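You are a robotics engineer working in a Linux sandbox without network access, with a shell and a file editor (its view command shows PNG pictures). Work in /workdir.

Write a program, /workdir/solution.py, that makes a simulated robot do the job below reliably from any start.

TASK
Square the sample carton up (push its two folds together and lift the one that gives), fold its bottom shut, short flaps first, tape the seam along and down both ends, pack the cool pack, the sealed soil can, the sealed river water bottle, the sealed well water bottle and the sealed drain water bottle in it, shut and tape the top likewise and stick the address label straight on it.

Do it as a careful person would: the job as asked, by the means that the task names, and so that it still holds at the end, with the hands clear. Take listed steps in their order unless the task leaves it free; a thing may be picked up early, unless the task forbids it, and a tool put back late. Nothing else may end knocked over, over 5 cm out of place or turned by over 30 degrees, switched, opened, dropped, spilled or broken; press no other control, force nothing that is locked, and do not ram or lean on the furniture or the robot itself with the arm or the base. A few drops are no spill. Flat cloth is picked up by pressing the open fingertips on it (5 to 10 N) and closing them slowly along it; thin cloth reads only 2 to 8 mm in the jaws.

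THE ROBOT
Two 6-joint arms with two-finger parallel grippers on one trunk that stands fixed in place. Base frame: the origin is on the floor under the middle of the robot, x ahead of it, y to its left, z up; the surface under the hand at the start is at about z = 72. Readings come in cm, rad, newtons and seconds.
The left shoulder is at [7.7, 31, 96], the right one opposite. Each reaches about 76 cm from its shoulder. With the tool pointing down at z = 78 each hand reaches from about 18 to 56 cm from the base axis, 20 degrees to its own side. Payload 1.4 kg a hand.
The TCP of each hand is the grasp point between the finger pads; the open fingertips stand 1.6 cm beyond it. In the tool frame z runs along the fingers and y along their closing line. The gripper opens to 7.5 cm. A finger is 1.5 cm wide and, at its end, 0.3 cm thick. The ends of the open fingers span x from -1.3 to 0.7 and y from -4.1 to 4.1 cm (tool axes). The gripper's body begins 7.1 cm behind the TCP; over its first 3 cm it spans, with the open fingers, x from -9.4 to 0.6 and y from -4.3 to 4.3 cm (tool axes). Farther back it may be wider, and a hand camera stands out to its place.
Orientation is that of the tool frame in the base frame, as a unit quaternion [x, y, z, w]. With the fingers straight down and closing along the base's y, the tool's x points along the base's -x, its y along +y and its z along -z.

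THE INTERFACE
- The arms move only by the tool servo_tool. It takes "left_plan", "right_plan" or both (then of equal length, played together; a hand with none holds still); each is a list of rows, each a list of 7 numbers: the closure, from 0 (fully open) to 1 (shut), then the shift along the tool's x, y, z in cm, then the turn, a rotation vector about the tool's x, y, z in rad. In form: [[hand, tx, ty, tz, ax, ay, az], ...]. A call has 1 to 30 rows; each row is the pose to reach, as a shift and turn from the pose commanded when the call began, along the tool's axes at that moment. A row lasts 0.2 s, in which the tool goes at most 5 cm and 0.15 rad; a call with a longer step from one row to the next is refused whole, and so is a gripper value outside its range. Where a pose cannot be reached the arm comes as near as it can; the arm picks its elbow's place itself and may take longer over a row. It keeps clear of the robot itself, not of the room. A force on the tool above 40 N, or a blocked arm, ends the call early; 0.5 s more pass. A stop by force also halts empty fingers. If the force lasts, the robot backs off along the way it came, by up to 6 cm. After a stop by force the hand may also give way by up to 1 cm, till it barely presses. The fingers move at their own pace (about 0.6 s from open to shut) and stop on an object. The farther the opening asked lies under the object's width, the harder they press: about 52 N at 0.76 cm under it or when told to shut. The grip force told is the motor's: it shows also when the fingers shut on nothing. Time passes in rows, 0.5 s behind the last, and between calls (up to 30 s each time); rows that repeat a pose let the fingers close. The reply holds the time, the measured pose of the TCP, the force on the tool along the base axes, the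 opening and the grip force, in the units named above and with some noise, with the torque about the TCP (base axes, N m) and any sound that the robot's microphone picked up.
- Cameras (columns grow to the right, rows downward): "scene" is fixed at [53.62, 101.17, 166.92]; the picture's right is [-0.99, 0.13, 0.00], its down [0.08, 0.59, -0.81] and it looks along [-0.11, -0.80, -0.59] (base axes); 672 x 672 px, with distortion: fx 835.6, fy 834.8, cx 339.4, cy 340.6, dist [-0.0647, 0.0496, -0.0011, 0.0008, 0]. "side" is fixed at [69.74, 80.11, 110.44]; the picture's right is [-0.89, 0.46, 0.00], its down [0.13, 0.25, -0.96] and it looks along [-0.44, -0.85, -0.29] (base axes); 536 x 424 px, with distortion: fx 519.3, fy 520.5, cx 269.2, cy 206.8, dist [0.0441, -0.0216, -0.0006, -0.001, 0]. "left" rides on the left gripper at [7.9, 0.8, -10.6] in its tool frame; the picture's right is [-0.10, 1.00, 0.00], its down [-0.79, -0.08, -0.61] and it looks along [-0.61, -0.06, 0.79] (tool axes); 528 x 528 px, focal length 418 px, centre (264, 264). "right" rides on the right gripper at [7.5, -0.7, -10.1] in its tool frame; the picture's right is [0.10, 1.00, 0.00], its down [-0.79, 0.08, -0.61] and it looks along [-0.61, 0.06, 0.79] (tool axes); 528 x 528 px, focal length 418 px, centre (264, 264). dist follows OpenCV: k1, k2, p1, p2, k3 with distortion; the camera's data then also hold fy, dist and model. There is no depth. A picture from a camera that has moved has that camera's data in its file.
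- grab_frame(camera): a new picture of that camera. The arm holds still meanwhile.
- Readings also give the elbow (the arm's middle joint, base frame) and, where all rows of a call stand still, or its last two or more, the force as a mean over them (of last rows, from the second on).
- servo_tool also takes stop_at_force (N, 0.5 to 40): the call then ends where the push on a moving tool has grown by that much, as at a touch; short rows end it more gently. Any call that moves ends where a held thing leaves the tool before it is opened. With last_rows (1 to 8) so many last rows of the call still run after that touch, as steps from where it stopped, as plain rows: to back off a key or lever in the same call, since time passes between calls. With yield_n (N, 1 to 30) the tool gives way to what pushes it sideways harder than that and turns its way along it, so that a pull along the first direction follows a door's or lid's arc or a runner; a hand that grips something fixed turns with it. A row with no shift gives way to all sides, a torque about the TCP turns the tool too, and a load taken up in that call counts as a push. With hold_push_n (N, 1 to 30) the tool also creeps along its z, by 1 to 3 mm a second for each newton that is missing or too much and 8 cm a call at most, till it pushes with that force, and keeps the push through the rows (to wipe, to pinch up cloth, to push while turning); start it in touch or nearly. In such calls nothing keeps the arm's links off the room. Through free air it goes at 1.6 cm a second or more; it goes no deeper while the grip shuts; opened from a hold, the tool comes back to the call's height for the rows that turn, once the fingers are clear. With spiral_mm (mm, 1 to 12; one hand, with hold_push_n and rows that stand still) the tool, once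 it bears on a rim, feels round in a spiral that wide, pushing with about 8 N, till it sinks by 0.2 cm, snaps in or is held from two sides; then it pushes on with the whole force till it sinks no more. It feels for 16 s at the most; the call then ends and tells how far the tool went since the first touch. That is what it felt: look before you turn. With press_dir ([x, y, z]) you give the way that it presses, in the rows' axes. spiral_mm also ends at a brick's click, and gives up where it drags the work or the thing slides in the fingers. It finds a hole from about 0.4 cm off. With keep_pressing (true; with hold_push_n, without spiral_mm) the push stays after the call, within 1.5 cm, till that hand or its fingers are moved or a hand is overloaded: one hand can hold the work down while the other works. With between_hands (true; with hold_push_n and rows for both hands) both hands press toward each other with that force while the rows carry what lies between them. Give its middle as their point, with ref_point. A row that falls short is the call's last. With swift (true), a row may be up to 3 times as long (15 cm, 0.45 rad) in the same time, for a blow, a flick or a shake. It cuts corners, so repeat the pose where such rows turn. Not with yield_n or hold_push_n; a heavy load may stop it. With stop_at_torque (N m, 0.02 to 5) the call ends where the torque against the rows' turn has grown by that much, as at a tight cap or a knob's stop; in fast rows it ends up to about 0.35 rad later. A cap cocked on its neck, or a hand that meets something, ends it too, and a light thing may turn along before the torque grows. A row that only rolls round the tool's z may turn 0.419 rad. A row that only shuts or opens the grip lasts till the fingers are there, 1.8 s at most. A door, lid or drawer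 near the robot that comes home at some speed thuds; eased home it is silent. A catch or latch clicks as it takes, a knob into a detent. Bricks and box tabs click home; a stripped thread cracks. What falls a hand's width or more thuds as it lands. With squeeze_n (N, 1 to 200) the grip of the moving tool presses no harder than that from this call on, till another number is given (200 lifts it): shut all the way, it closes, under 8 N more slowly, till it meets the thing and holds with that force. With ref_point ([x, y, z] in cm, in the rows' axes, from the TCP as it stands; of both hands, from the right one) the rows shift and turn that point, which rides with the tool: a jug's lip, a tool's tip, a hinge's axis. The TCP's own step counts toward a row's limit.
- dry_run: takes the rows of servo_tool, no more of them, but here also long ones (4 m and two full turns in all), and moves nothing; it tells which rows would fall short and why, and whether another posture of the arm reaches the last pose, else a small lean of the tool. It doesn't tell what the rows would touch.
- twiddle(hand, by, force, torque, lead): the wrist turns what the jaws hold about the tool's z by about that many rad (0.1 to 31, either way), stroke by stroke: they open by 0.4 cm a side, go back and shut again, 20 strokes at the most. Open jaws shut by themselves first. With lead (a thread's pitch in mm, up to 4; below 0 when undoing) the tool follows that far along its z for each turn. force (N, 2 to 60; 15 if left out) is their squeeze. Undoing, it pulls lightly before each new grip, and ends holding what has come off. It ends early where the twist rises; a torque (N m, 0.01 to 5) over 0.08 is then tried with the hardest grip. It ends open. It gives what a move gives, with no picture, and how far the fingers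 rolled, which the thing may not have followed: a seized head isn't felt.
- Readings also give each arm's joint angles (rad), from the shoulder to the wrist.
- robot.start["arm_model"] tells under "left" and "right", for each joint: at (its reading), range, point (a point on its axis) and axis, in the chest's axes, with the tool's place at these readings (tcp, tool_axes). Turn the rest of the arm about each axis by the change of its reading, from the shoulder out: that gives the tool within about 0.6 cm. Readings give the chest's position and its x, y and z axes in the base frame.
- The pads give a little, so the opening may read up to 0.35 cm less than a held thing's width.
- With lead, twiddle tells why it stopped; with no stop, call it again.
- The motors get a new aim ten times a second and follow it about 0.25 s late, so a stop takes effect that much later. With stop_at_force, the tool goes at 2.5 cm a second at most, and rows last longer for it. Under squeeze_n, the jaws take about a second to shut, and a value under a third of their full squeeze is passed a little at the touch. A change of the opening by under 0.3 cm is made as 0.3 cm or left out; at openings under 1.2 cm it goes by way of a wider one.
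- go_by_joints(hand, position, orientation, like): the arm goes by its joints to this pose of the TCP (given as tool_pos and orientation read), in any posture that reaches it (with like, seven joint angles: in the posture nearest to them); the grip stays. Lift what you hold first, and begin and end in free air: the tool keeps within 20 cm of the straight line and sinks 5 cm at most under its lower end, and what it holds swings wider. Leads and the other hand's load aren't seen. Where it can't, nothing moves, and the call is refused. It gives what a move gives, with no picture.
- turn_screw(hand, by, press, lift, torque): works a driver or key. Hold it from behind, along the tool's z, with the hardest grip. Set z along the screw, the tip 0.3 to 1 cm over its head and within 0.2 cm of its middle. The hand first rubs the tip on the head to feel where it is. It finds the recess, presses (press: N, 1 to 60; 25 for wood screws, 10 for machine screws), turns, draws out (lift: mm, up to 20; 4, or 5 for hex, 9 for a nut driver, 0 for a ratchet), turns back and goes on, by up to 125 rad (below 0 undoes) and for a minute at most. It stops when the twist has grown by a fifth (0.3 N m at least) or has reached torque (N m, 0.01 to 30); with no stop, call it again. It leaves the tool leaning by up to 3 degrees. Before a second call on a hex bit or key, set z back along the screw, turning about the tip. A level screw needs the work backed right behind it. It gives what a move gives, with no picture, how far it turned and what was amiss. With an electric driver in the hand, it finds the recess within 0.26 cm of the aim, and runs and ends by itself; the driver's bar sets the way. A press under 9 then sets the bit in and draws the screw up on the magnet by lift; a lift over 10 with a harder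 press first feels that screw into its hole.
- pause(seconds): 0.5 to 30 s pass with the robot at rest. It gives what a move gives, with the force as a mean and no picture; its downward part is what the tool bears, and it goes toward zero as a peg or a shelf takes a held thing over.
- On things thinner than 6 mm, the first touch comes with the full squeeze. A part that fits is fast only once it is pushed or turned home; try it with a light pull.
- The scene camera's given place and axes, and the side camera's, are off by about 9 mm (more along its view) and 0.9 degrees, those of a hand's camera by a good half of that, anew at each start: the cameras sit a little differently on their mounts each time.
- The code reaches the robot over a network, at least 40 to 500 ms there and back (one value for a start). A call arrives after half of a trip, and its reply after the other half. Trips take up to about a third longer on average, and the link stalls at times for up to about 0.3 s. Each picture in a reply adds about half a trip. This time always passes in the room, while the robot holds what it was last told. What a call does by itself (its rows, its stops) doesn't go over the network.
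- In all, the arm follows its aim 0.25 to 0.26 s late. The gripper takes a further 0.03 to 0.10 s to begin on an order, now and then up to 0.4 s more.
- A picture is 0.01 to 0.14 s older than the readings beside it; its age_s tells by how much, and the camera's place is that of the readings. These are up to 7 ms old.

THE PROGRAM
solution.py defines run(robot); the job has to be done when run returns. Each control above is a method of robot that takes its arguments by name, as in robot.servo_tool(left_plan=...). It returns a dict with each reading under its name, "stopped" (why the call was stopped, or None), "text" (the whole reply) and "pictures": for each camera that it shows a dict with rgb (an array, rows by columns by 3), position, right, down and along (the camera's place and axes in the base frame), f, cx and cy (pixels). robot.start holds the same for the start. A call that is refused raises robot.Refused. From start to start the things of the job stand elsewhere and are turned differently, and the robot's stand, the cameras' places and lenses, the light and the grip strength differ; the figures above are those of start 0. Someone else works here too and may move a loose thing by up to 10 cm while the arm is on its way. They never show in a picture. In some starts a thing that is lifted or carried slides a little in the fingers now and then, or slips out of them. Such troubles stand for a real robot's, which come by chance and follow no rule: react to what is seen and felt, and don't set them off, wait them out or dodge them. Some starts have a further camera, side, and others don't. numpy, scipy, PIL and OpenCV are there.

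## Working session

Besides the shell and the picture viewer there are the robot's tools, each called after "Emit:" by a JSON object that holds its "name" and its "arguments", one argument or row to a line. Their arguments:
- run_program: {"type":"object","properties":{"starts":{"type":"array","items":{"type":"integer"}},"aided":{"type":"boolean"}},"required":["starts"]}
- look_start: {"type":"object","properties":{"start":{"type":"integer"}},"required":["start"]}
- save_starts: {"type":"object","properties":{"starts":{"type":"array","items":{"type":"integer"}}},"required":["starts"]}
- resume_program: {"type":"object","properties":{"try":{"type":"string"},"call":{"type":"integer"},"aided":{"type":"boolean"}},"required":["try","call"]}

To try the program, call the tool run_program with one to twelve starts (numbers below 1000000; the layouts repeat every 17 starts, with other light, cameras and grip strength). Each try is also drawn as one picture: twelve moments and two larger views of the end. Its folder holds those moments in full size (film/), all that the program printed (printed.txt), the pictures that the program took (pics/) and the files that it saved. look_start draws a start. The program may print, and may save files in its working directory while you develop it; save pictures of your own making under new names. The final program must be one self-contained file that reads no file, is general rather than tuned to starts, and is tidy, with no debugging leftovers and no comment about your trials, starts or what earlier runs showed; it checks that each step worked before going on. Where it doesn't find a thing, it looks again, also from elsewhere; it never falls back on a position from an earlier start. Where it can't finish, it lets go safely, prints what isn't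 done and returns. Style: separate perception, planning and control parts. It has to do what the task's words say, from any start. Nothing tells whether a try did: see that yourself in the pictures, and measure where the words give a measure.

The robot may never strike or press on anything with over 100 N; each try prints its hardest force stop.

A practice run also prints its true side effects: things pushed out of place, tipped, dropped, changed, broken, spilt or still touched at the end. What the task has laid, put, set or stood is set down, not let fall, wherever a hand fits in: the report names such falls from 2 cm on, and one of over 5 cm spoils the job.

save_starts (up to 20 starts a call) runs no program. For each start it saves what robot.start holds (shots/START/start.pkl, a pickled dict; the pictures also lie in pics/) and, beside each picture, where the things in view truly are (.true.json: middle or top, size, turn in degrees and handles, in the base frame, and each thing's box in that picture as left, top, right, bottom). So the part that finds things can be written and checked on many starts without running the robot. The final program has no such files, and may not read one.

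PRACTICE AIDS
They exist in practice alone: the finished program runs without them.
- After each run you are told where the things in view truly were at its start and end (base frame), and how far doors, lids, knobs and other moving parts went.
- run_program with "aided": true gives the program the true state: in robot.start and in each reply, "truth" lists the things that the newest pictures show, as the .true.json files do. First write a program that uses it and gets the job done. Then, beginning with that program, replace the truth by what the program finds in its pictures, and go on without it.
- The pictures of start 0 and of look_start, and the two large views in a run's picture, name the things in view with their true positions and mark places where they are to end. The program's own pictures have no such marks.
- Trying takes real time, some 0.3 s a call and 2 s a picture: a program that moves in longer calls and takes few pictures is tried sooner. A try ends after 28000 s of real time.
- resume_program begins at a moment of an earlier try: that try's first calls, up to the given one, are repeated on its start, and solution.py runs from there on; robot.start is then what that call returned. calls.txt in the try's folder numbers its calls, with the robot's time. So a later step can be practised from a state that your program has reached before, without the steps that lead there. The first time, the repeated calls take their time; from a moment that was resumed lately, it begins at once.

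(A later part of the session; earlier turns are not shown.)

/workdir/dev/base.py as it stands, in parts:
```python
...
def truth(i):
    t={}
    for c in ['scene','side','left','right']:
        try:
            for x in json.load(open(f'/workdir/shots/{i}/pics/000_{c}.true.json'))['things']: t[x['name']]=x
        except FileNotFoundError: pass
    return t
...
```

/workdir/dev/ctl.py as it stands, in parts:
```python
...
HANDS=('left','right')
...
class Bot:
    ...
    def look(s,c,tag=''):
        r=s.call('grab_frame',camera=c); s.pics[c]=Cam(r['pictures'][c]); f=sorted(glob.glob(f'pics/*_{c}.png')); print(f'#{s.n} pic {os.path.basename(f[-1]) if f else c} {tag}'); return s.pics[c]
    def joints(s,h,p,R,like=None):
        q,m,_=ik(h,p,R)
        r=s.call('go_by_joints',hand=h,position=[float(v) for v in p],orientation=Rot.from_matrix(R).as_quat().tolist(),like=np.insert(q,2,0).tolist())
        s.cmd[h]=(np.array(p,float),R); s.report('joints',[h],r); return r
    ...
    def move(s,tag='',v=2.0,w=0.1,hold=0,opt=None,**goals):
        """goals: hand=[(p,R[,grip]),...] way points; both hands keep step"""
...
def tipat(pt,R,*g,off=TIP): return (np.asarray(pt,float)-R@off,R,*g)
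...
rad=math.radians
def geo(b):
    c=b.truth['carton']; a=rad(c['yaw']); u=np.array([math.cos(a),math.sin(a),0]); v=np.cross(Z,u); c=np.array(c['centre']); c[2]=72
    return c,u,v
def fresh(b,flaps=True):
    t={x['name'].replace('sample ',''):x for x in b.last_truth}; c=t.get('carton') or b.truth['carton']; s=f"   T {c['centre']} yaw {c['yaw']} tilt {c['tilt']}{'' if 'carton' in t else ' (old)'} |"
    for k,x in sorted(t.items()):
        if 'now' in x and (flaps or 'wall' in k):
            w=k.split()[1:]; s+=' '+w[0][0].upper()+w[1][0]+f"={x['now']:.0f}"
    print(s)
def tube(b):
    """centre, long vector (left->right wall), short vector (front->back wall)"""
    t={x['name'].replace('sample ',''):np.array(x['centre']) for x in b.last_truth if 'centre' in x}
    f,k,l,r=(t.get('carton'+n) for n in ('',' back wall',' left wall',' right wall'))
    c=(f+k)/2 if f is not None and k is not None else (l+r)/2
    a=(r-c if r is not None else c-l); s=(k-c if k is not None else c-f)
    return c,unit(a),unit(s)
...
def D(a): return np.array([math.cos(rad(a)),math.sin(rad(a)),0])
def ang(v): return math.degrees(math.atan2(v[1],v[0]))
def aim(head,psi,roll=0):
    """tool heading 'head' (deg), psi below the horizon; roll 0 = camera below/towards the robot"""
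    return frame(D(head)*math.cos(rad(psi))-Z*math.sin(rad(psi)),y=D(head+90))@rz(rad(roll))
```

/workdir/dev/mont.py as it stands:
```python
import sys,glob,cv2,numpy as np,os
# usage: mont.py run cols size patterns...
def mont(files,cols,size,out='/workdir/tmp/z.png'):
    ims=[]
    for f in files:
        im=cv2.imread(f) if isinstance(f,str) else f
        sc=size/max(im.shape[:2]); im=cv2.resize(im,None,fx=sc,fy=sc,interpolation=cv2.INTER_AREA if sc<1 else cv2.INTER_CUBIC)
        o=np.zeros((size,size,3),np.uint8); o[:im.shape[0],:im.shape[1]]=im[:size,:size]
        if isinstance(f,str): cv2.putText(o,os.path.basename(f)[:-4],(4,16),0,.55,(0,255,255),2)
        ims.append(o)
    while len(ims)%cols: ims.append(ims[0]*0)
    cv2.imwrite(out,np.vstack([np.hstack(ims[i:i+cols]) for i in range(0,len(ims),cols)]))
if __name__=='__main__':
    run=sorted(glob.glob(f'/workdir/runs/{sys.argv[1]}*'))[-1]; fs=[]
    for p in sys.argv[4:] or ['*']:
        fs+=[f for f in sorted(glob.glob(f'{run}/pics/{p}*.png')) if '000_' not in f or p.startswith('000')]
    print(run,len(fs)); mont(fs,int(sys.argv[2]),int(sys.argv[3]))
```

```bash
cd /workdir; dev/lg | grep -v pic; python3 dev/mont.py 0 3 400 06[6-9] 0[7-9]
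```

```text
/workdir/runs/021_start7
resumed 020 49 t 74.7 74.9
#50  R p47.3,-4.0,102.2 d0.1,0.0,-0.4 a1 F3,2,1 g4.5 
   T [42.0, 8.2, 85.1] yaw -77.0 tilt 90 | Bb=2 Bw=143 Fb=0 Lb=0 Lw=37 Rb=-1 Rt=1 Rw=37
[48.35  3.15 72.  ] -77.33763593714258 -38.4943733543163
#52  L p30.1,38.7,96.5 d0.2,-0.1,0.8 a2 F-1,-1,-0 g4.9 | R p47.3,-4.0,102.2 d0.1,0.0,-0.4 a1 F1,1,0 g4.8 
#53 joints L p46.0,14.2,100.8 d-0.3,0.1,-1.0 a2 F-0,0,-2 g4.9 
#54 joints R p48.7,-6.3,102.4 d-0.2,0.2,0.6 a2 F-2,-2,-0 g4.8 
#55  L p46.5,13.9,96.1 d-0.0,0.1,0.1 a1 F-0,0,-0 g4.9 | R p49.0,-6.8,96.4 d-0.2,-0.0,0.4 a1 F-2,-1,0 g4.8 
   T [42.0, 8.2, 85.1] yaw -77.0 tilt 90 | Bw=143 Lw=37 Rw=37
#57  L p46.5,14.0,96.1 d-0.0,0.2,0.1 a1 F-1,1,-0 g0.3 | R p49.1,-6.9,96.4 d-0.2,-0.1,0.4 a1 F-3,-2,0 g0.3 
   T [42.0, 8.3, 85.2] yaw -76.0 tilt 90 | Bb=2 Bw=143 Fb=0 Lb=0 Lt=-1 Lw=37 Rb=-3 Rw=37
#58  L p44.2,13.8,96.7 d1.1,0.3,0.4 a2 F2,-0,2 g0.3 | R p46.5,-8.4,96.3 d0.4,-0.3,-0.0 a2 F3,2,3 g0.3 
   T [38.4, 4.5, 85.3] yaw -75.0 tilt 88 | Bw=117 Lw=63 Rw=63
#59  L p41.6,13.8,96.6 d1.1,0.4,0.3 a3 F1,-0,1 g0.3 | R p42.4,-10.2,96.2 d-0.0,-0.5,-0.1 a1 F5,2,3 g0.3 
   T [34.9, 0.9, 85.2] yaw -79.0 tilt 89 | Bw=91 Lw=89 Rw=89
#60  L p44.2,14.4,96.8 d0.4,0.5,0.5 a3 F-4,1,-2 g0.3 | R p39.4,-11.1,96.2 d0.2,-0.6,-0.1 a2 F4,2,3 g0.3 
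   T [35.4, -1.4, 85.3] yaw -94.0 tilt 89 | Bw=59 Lw=121 Rw=121
#61  L p45.3,14.1,96.3 d-2.2,1.1,0.0 a8 F-8,2,-1 g0.3 | R p37.6,-10.8,96.0 d2.0,-1.0,-0.3 a6 F7,1,1 g0.3 
   T [35.2, -2.2, 85.2] yaw -100.0 tilt 90 | Bw=45 Lw=135 Rw=135
#63  L p43.6,14.3,96.4 d-0.2,0.5,0.1 a1 F4,-1,4 g0.3 | R p39.9,-10.8,96.6 d0.8,-0.5,0.3 a3 F-2,-2,-0 g0.3 
   T [35.2, -1.2, 85.4] yaw -91.0 tilt 89 | Bw=65 Lw=115 Rw=115
#64  L p40.6,13.8,96.4 d0.1,0.4,0.1 a1 F3,0,3 g0.3 | R p43.2,-9.9,96.8 d0.8,-0.2,0.5 a3 F-0,-1,-2 g0.3 
   T [34.9, 0.5, 85.4] yaw -74.0 tilt 89 | Bw=94 Lw=86 Rw=86
#66  L p39.9,12.9,96.2 d-0.6,-0.2,0.1 a2 F3,-2,2 g0.3 | R p43.0,-9.7,96.6 d0.7,-0.7,0.5 a3 F-2,-1,-0 g0.3 
#67  L p39.9,12.8,96.2 d-0.6,-0.3,0.1 a3 F0,-0,0 g5.2 | R p42.4,-9.4,96.1 d0.1,-0.4,0.0 a1 F-0,-1,-1 g5.3 
   T [33.9, 2.4, 85.1] yaw -72.0 tilt 90 | Bb=-2 Bw=116 Fb=-1 Lb=-1 Lt=-1 Lw=64 Rb=-1 Rw=64
/workdir/runs/021_start7 5
```

View /workdir/tmp/z.png

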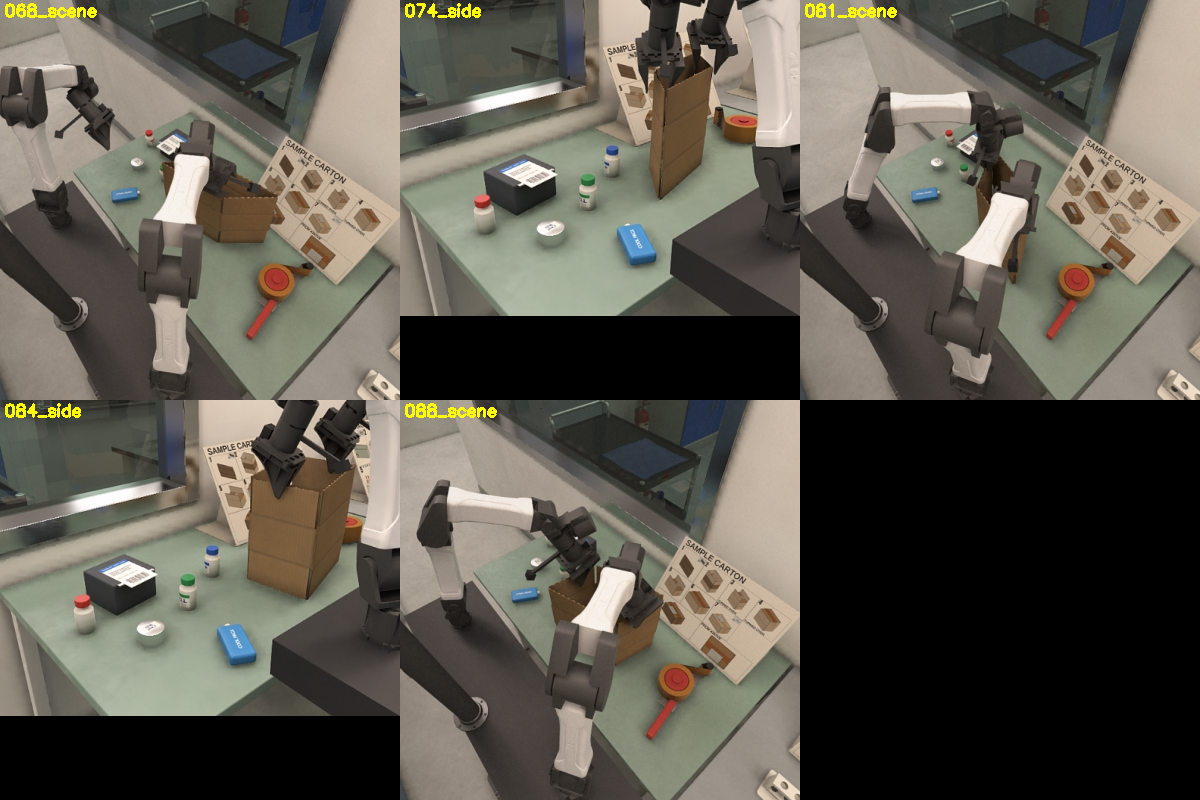

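```bash
cd /workdir
cat > dev/exp.py <<'EOF'
from ctl import *
def main(b):
    c,a,s=tube(b); c[2]=72; print(c,ang(a),ang(s))
    A=(ang(a)+ang(s)-90)/2; u=D(A); v=D(A+90); H=72+17.8
    b.move(**{h:(b.cmd[h][0]+6.5*Z,aim(-8,45)) for h in HANDS},v=1.5)
    def S(al,r=5.5,out=0,up=0):
        return {h:tipat(c+k*(11.5+out-r*math.sin(rad(al)))*u+(H+up+r*math.cos(rad(al)))*Z,aim(A+(0 if k<0 else 180),45)) for h,k in (('left',-1),('right',1))}
    b.move(**S(0,out=5,up=6)); b.move(**S(0,out=4),hold=1)
    for al in (0,20,45,70,90,110,125):
        b.move(**S(al),v=.6,hold=1); fresh(b)
        if al in (45,110): b.look('side'); b.look('left')
    for al in (90,50): b.move(**S(al,up=1),v=1,hold=1); fresh(b)
    b.move(**S(30,out=2,up=6),v=1,hold=1); b.look('side'); b.look('left'); fresh(b)
EOF
echo "021 68" > dev/resume.txt; python3 dev/dry.py
```

```text
resumed 021 68 t 103.2 103.2
[42.    1.35 72.  ] -72.57285674657511 -7.386043151267267
  WARN #70 {'lik': -38.9, 'rik': -40.3}
  WARN #71 {'lik': -53.6, 'rik': -55.5}
  WARN #72 {'lik': -52.2, 'rik': -54.1}
  WARN #73 {'lik': -47.8, 'rik': -49.8}
  WARN #74 {'lik': -47.7, 'rik': -49.5}
  WARN #75 {'lik': -47.1, 'rik': -49.0}
  WARN #78 {'lik': -45.8, 'rik': -47.6}
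  WARN #79 {'lik': -44.0, 'rik': -45.8}
  WARN #80 {'lik': -42.2, 'rik': -44.0}
  WARN #83 {'lik': -40.5, 'rik': -42.3}
  WARN #84 {'lik': -43.6, 'rik': -45.4}
  WARN #85 {'lik': -46.9, 'rik': -48.7}
  WARN #86 {'lik': -52.8, 'rik': -54.5}
dry done
```

```bash
cd /workdir; sed -i 's/H=72+17.8/H=17.8/' dev/exp.py; python3 dev/dry.py
```

```text
resumed 021 68 t 103.2 103.2
[42.    1.35 72.  ] -72.57285674657511 -7.386043151267267
  WARN #70 {'rik': 0.5}
dry done
```

Emit:
{"name": "resume_program", "arguments": {
  "try": "021_start7",
  "call": 68,
  "aided": true
}}

```text
start 7: the program ran to its end; ended at 131 s after 19 calls; force stops 0; side effects: none; picture: runs/022_start7/film.png
truly, at the start (base frame, cm): sample carton middle [36.3, 14.1, 72.2], turned -70.0 degrees; cool pack middle [31.0, 35.9, 73.2], turned -28.0 degrees; sample carton inside top [32.1, 12.6, 80.3], turned -70.0 degrees; sealed soil can middle [43.6, 46.7, 73.6], turned -84.0 degrees; sealed river water bottle middle [56.0, 19.3, 75.8], turned 133.0 degrees; sealed well water bottle middle [48.2, 33.5, 75.8], turned 167.0 degrees; sealed drain water bottle middle [55.4, 54.7, 75.8], turned 44.0 degrees; address label middle [58.8, 42.0, 79.5], turned -82.0 degrees; red tape gun middle [44.2, -27.6, 74.9], turned 10.0 degrees; sample carton right bottom flap middle [34.6, -7.2, 72.5], turned to -0.0 degrees (shut 90.0, open 0.0); sample carton back bottom flap middle [33.1, -4.0, 73.1], turned to 0.0 degrees (shut 90.0, open 0.0); sample carton right wall middle [42.9, -4.3, 72.5], turned to 2.0 degrees (shut 90.0, open 0.0); sample carton back wall middle [41.7, -1.0, 73.1], turned to 178.0 degrees (shut 90.0, open 0.0)
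truly, at the end (base frame, cm): sample carton middle [34.8, 1.5, 85.1], turned -28.0 degrees; cool pack middle [31.0, 35.9, 73.2], turned -28.0 degrees; sample carton inside top [38.6, 8.7, 89.6], turned -28.0 degrees; sealed soil can middle [43.6, 46.7, 73.6], turned -84.0 degrees; sealed river water bottle middle [56.0, 19.3, 75.8], turned 133.0 degrees; sealed well water bottle middle [48.2, 33.5, 75.8], turned 167.0 degrees; sealed drain water bottle middle [55.4, 54.7, 75.8], turned 44.0 degrees; address label middle [58.8, 42.0, 79.5], turned -82.0 degrees; sample carton back bottom flap middle [48.7, 10.1, 94.3], turned to -0.3 degrees (shut 90.0, open 0.0); sample carton left bottom flap middle [31.5, 11.3, 93.9], turned to 0.9 degrees (shut 90.0, open 0.0); sample carton front bottom flap middle [34.8, 1.4, 94.3], turned to -0.8 degrees (shut 90.0, open 0.0); sample carton right bottom flap middle [51.9, 0.3, 93.9], turned to 1.0 degrees (shut 90.0, open 0.0); sample carton back wall middle [48.6, 10.1, 85.1], turned to 120.9 degrees (shut 90.0, open 0.0); sample carton left wall middle [31.5, 11.4, 85.1], turned to 59.1 degrees (shut 90.0, open 0.0); sample carton right wall middle [52.0, 0.2, 85.1], turned to 59.1 degrees (shut 90.0, open 0.0); sample carton left top flap middle [31.4, 11.4, 76.4], turned to -1.1 degrees (shut 90.0, open 0.0)
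truly, parts that move: sample carton right bottom flap turns from 90 (shut) to 0 (open) degrees: -0 at the start, -2.7 to 3 on the way, 1 at the end; sample carton back bottom flap turns from 90 (shut) to 0 (open) degrees: 0 at the start, -1.9 to 2.6 on the way, -0.3 at the end; sample carton right wall turns from 90 (shut) to 0 (open) degrees: 2 at the start, 2 to 135 on the way, 59.1 at the end; sample carton back wall turns from 90 (shut) to 0 (open) degrees: 178 at the start, 45 to 178 on the way, 120.9 at the end; sample carton front bottom flap turns from 90 (shut) to 0 (open) degrees: 0.2 at the start, -0.9 to 0.2 on the way, -0.8 at the end; sample carton left bottom flap turns from 90 (shut) to 0 (open) degrees: 0 at the start, -1 to 4.7 on the way, 0.9 at the end; sample carton back top flap turns from 90 (shut) to 0 (open) degrees: -0.7 at the start, -0.7 to -0.5 on the way, -0.5 at the end; sample carton right top flap turns from 90 (shut) to 0 (open) degrees: 1.2 at the start, -0.5 to 1.2 on the way, -0.5 at the end
```

```bash
cd /workdir; dev/lg | grep -v pic; python3 dev/mont.py 0 3 400 09 1
```

```text
/workdir/runs/022_start7
resumed 021 68 t 103.2 103.3
[42.    1.35 72.  ] -72.57285674657511 -7.386043151267267
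#69  L p40.6,13.0,102.5 d0.1,-0.1,-0.1 a1 F2,-1,2 g5.2 | R p42.3,-9.1,101.9 d-0.0,-0.2,-0.7 a1 F3,2,2 g5.3 
#70  L p40.2,18.9,102.4 d-0.3,0.1,-0.1 a1 F-2,-1,-1 g5.2 | R p43.3,-16.4,102.4 d-0.3,-0.2,-0.1 a1 F-4,1,-2 g5.3 
#71  L p40.8,18.2,96.8 d0.2,0.4,0.3 a1 F1,0,1 g5.2 | R p43.6,-15.7,96.5 d0.2,-0.5,-0.1 a1 F2,-1,1 g5.3 
#72  L p40.7,14.1,96.6 d-0.2,0.3,0.1 a0 F-0,1,0 g5.2 | R p43.1,-11.5,96.0 d0.0,-0.3,-0.6 a1 F2,-0,0 g5.3 
   T [33.8, 1.9, 85.1] yaw -69.0 tilt 90 | Bb=-2 Bw=116 Fb=-1 Lb=1 Lt=-1 Lw=64 Rb=1 Rt=-0 Rw=64
#73  L p40.8,12.5,96.2 d-0.3,0.5,0.1 a1 F-2,1,-0 g5.2 | R p43.0,-9.9,95.8 d0.1,-0.6,-0.4 a0 F2,-2,1 g5.3 
   T [34.4, 0.6, 85.1] yaw -51.0 tilt 90 | Bb=-2 Bw=124 Fb=-1 Lb=3 Lt=-1 Lw=56 Rb=2 Rt=-0 Rw=56
#74  L p41.2,10.4,95.4 d-0.0,0.4,0.5 a0 F-1,2,1 g5.2 | R p43.1,-8.0,95.1 d0.3,-0.7,0.2 a1 F1,-2,1 g5.3 
   T [36.6, 0.5, 85.1] yaw -39.0 tilt 90 | Bb=-2 Bw=137 Fb=-1 Lb=3 Lt=-1 Lw=43 Rb=3 Rw=43
#77  L p41.4,9.2,93.4 d0.1,0.5,0.6 a1 F-0,1,1 g5.2 | R p43.8,-6.2,94.5 d1.2,-0.2,1.7 a4 F2,-1,2 g5.3 
   T [36.4, 0.8, 85.1] yaw -30.0 tilt 90 | Bb=-2 Bw=147 Fb=-1 Lb=2 Lt=-1 Lw=33 Rb=2 Rw=33
#78  L p41.5,8.9,91.5 d0.1,0.5,0.5 a1 F-1,2,1 g5.2 | R p43.2,-6.0,91.8 d0.6,-0.3,0.8 a2 F1,-1,2 g5.3 
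   T [35.3, 0.0, 85.1] yaw -24.0 tilt 90 | Bb=-2 Bw=148 Fb=-1 Lb=2 Lt=-1 Lw=32 Rb=2 Rw=32
#79  L p41.5,8.8,90.1 d0.2,0.1,1.0 a0 F-1,2,4 g5.2 | R p43.4,-6.0,90.3 d0.7,0.0,1.2 a3 F0,-1,3 g5.3 
   T [35.1, -0.2, 85.1] yaw -22.0 tilt 90 | Bb=-2 Bw=148 Fb=-1 Lb=2 Lt=-1 Lw=32 Rb=2 Rw=32
#82  L p41.6,8.7,89.9 d0.3,-0.7,2.1 a3 F-0,0,8 g5.2 | R p43.6,-6.2,89.7 d0.9,0.5,1.9 a4 F2,-2,6 g5.2 
   T [35.2, -0.1, 85.1] yaw -21.0 tilt 90 | Bb=-2 Bw=150 Fb=-1 Lb=2 Lt=-1 Lw=30 Rb=2 Rw=30
#83  L p41.0,8.7,91.1 d-0.4,0.3,-0.9 a2 F-1,2,-1 g5.2 | R p42.6,-6.2,91.1 d0.0,-0.5,-0.9 a0 F0,-1,-2 g5.3 
   T [34.2, -1.6, 85.1] yaw -15.0 tilt 90 | Bb=-2 Bt=-0 Bw=144 Fb=-1 Lb=1 Lw=36 Rb=2 Rw=36
#84  L p40.7,9.8,94.4 d-0.6,0.1,-1.1 a2 F-1,-1,-3 g5.2 | R p42.4,-7.3,94.1 d-0.3,-0.4,-1.4 a1 F-0,-0,-2 g5.3 
   T [34.0, -1.8, 87.5] yaw -18.0 tilt 88 | Bb=-2 Bt=-0 Bw=138 Fb=-1 Lb=1 Lw=42 Rb=2 Rw=42
#85  L p40.8,13.2,101.0 d-0.2,0.1,-0.8 a2 F-1,-1,-1 g5.2 | R p43.0,-10.7,101.0 d-0.0,-0.3,-0.7 a0 F-0,1,-2 g5.3 
   T [34.8, 1.5, 85.1] yaw -28.0 tilt 90 | Bb=-0 Bw=121 Fb=-1 Lb=1 Lt=-1 Lw=59 Rb=1 Rw=59
/workdir/runs/022_start7 7
```

View /workdir/tmp/z.png

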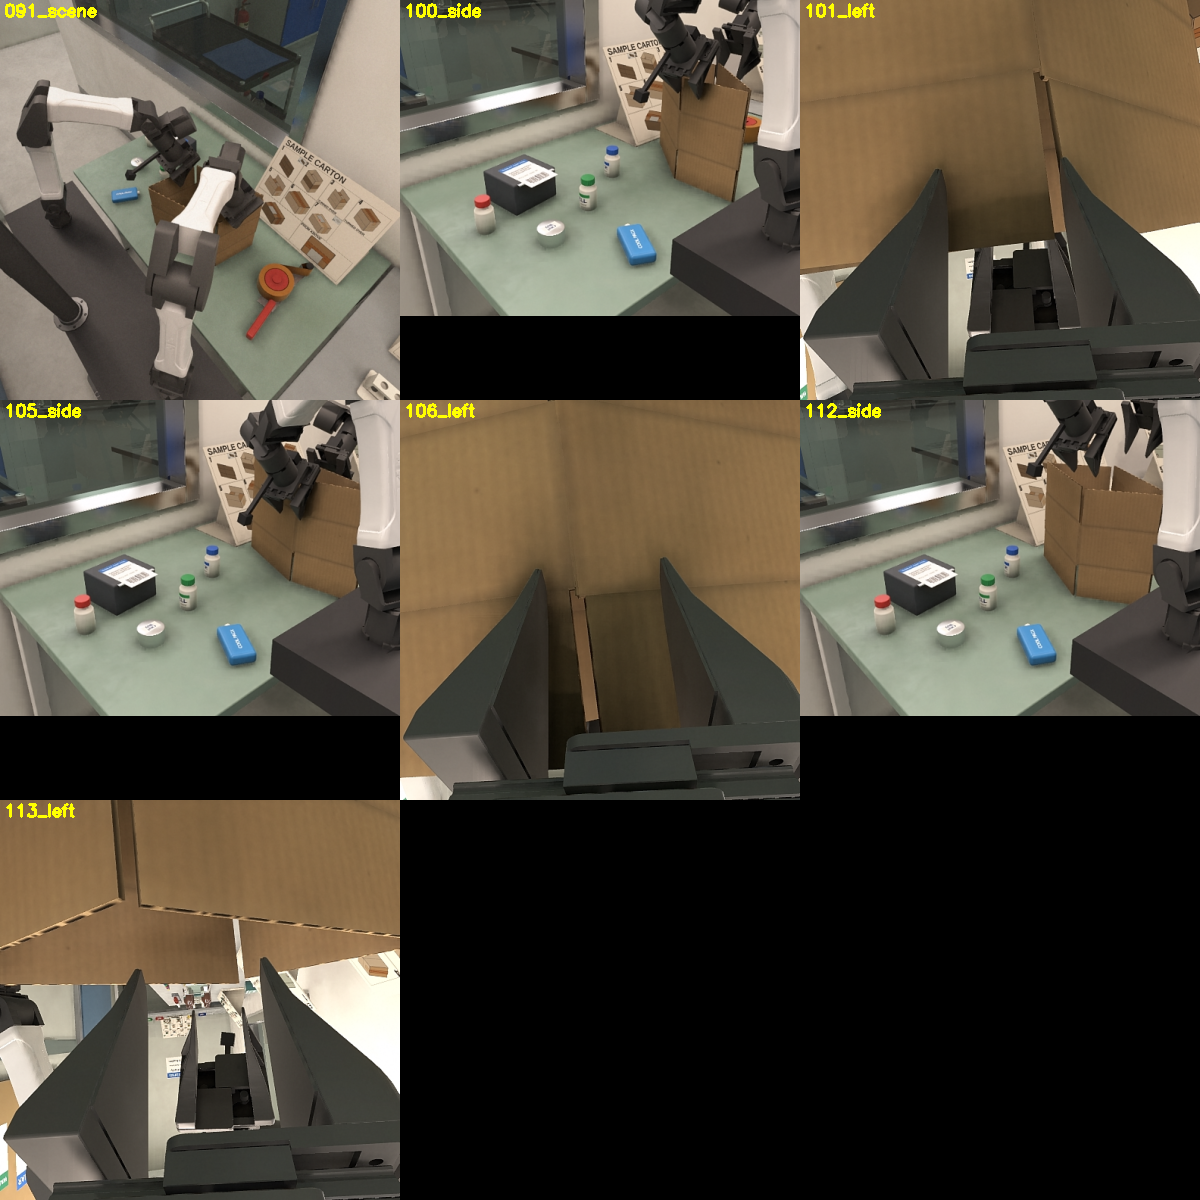

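```bash
cd /workdir
cat > dev/exp.py <<'EOF'
from ctl import *
def main(b):
    c,u,v=geo(b); h='right'; V=ang(v); U=V-90
    k=np.array(b.truth['carton back wall']['centre']); H=k[2]-72
    R=lambda psi: aim(V,psi,90)
    Q=k-9*v+2*u
    ap=[tipat(Q-4*v+9*Z,R(45),.2),tipat(Q-3.5*v+1.5*Z,R(45)),tipat(Q-.5*v-.5*Z,R(45))]
    C=np.array([41,0,72.]); F=C+8*v+2*u; E=F-H*v
    def at(th,back):
        foot=(Q+22*v)*[1,1,0]+72*Z; foot=foot+(E-foot)*back; t=rad(th)
        return foot+(-22*math.cos(t)+H*math.sin(t))*v+(22*math.sin(t)+H*math.cos(t))*Z
    lift=[tipat(at(th,k),R(ps),g) for th,k,ps,g in ((12,0,42,.4),(25,0,42,.65),(35,0,45,1),(48,.5,55,1),(60,1,65,1),(75,1,72,1),(90,1,75,1))]
    b.move(left=(b.cmd['left'][0]+[0,8,12],None))
    b.move(right=(b.cmd['right'][0]+[-8,-3,4],None,.2))
    b.joints(h,*ap[0][:2]); b.move(right=ap[1:],v=1.2,hold=1)
    for p in lift: b.move(right=p,v=1.2,hold=1); fresh(b)
    b.move(left=(None,None,1)); b.look('side'); print(tube(b))
    Hh=17.8; RL=aim(U,38)
    def S(al,r=5.5,out=0,up=0): return tipat(C-1*v-(11.5+out-r*math.sin(rad(al)))*u+(Hh+up+r*math.cos(rad(al)))*Z,RL)
    b.joints('left',*S(0,out=17,up=2))
    for o in (10,5,0): b.move(left=S(0,out=o),v=1,hold=1); fresh(b)
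    for al in (25,50,70,90,115):
        b.move(left=S(al),v=.6,hold=1); fresh(b)
        if al in (50,115): b.look('side'); b.look('left')
    b.mem.update(C=C,U=U)
EOF
echo "018 31" > dev/resume.txt; python3 dev/dry.py
```

```text
resumed 018 31 t 49.1 49.1
  WARN #32 {'rik': 0.1}
  WARN #33 {'rik': 0.6}
  WARN #34 {'rik': -0.9}
  WARN #35 {'rik': -0.8}
  WARN #36 {'rik': 0.2}
  WARN #37 {'rik': 0.9}
(array([37.7 ,  8.45, 78.15]), array([ 0.31, -0.95, -0.01]), array([ 0.21, -0.65,  0.73]))
dry done
```

```bash
cd /workdir; ls dev; wc -l dev/*.py; cat solution.py; cat dev/exp.py
```

```text
__pycache__
base.py
col.py
ctl.py
dry.py
exp.py
gun.py
kin.py
lg
mont.py
resume.txt
   36 dev/base.py
   32 dev/col.py
  125 dev/ctl.py
   37 dev/dry.py
   25 dev/exp.py
   15 dev/gun.py
   51 dev/kin.py
   17 dev/mont.py
  338 total
import sys; sys.path.insert(0,'/workdir/dev')
import shutil
def run(robot):
    shutil.copy('/workdir/dev/exp.py','exp_copy.py')
    out=sys.stdout; sys.stdout=open('log.txt','w',buffering=1)
    import ctl, exp
    b=ctl.Bot(robot)
    try: exp.main(b)
    except ctl.Short: b.look('scene'); print('ABORTED')
    except Exception: import traceback; print(traceback.format_exc()[-700:])
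    finally: b.save(); sys.stdout=out
from ctl import *
def main(b):
    c,u,v=geo(b); h='right'; V=ang(v); U=V-90
    k=np.array(b.truth['carton back wall']['centre']); H=k[2]-72
    R=lambda psi: aim(V,psi,90)
    Q=k-9*v+2*u
    ap=[tipat(Q-4*v+9*Z,R(45),.2),tipat(Q-3.5*v+1.5*Z,R(45)),tipat(Q-.5*v-.5*Z,R(45))]
    C=np.array([41,0,72.]); F=C+8*v+2*u; E=F-H*v
    def at(th,back):
        foot=(Q+22*v)*[1,1,0]+72*Z; foot=foot+(E-foot)*back; t=rad(th)
        return foot+(-22*math.cos(t)+H*math.sin(t))*v+(22*math.sin(t)+H*math.cos(t))*Z
    lift=[tipat(at(th,k),R(ps),g) for th,k,ps,g in ((12,0,42,.4),(25,0,42,.65),(35,0,45,1),(48,.5,55,1),(60,1,65,1),(75,1,72,1),(90,1,75,1))]
    b.move(left=(b.cmd['left'][0]+[0,8,12],None))
    b.move(right=(b.cmd['right'][0]+[-8,-3,4],None,.2))
    b.joints(h,*ap[0][:2]); b.move(right=ap[1:],v=1.2,hold=1)
    for p in lift: b.move(right=p,v=1.2,hold=1); fresh(b)
    b.move(left=(None,None,1)); b.look('side'); print(tube(b))
    Hh=17.8; RL=aim(U,38)
    def S(al,r=5.5,out=0,up=0): return tipat(C-1*v-(11.5+out-r*math.sin(rad(al)))*u+(Hh+up+r*math.cos(rad(al)))*Z,RL)
    b.joints('left',*S(0,out=17,up=2))
    for o in (10,5,0): b.move(left=S(0,out=o),v=1,hold=1); fresh(b)
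    for al in (25,50,70,90,115):
        b.move(left=S(al),v=.6,hold=1); fresh(b)
        if al in (50,115): b.look('side'); b.look('left')
    b.mem.update(C=C,U=U)
```

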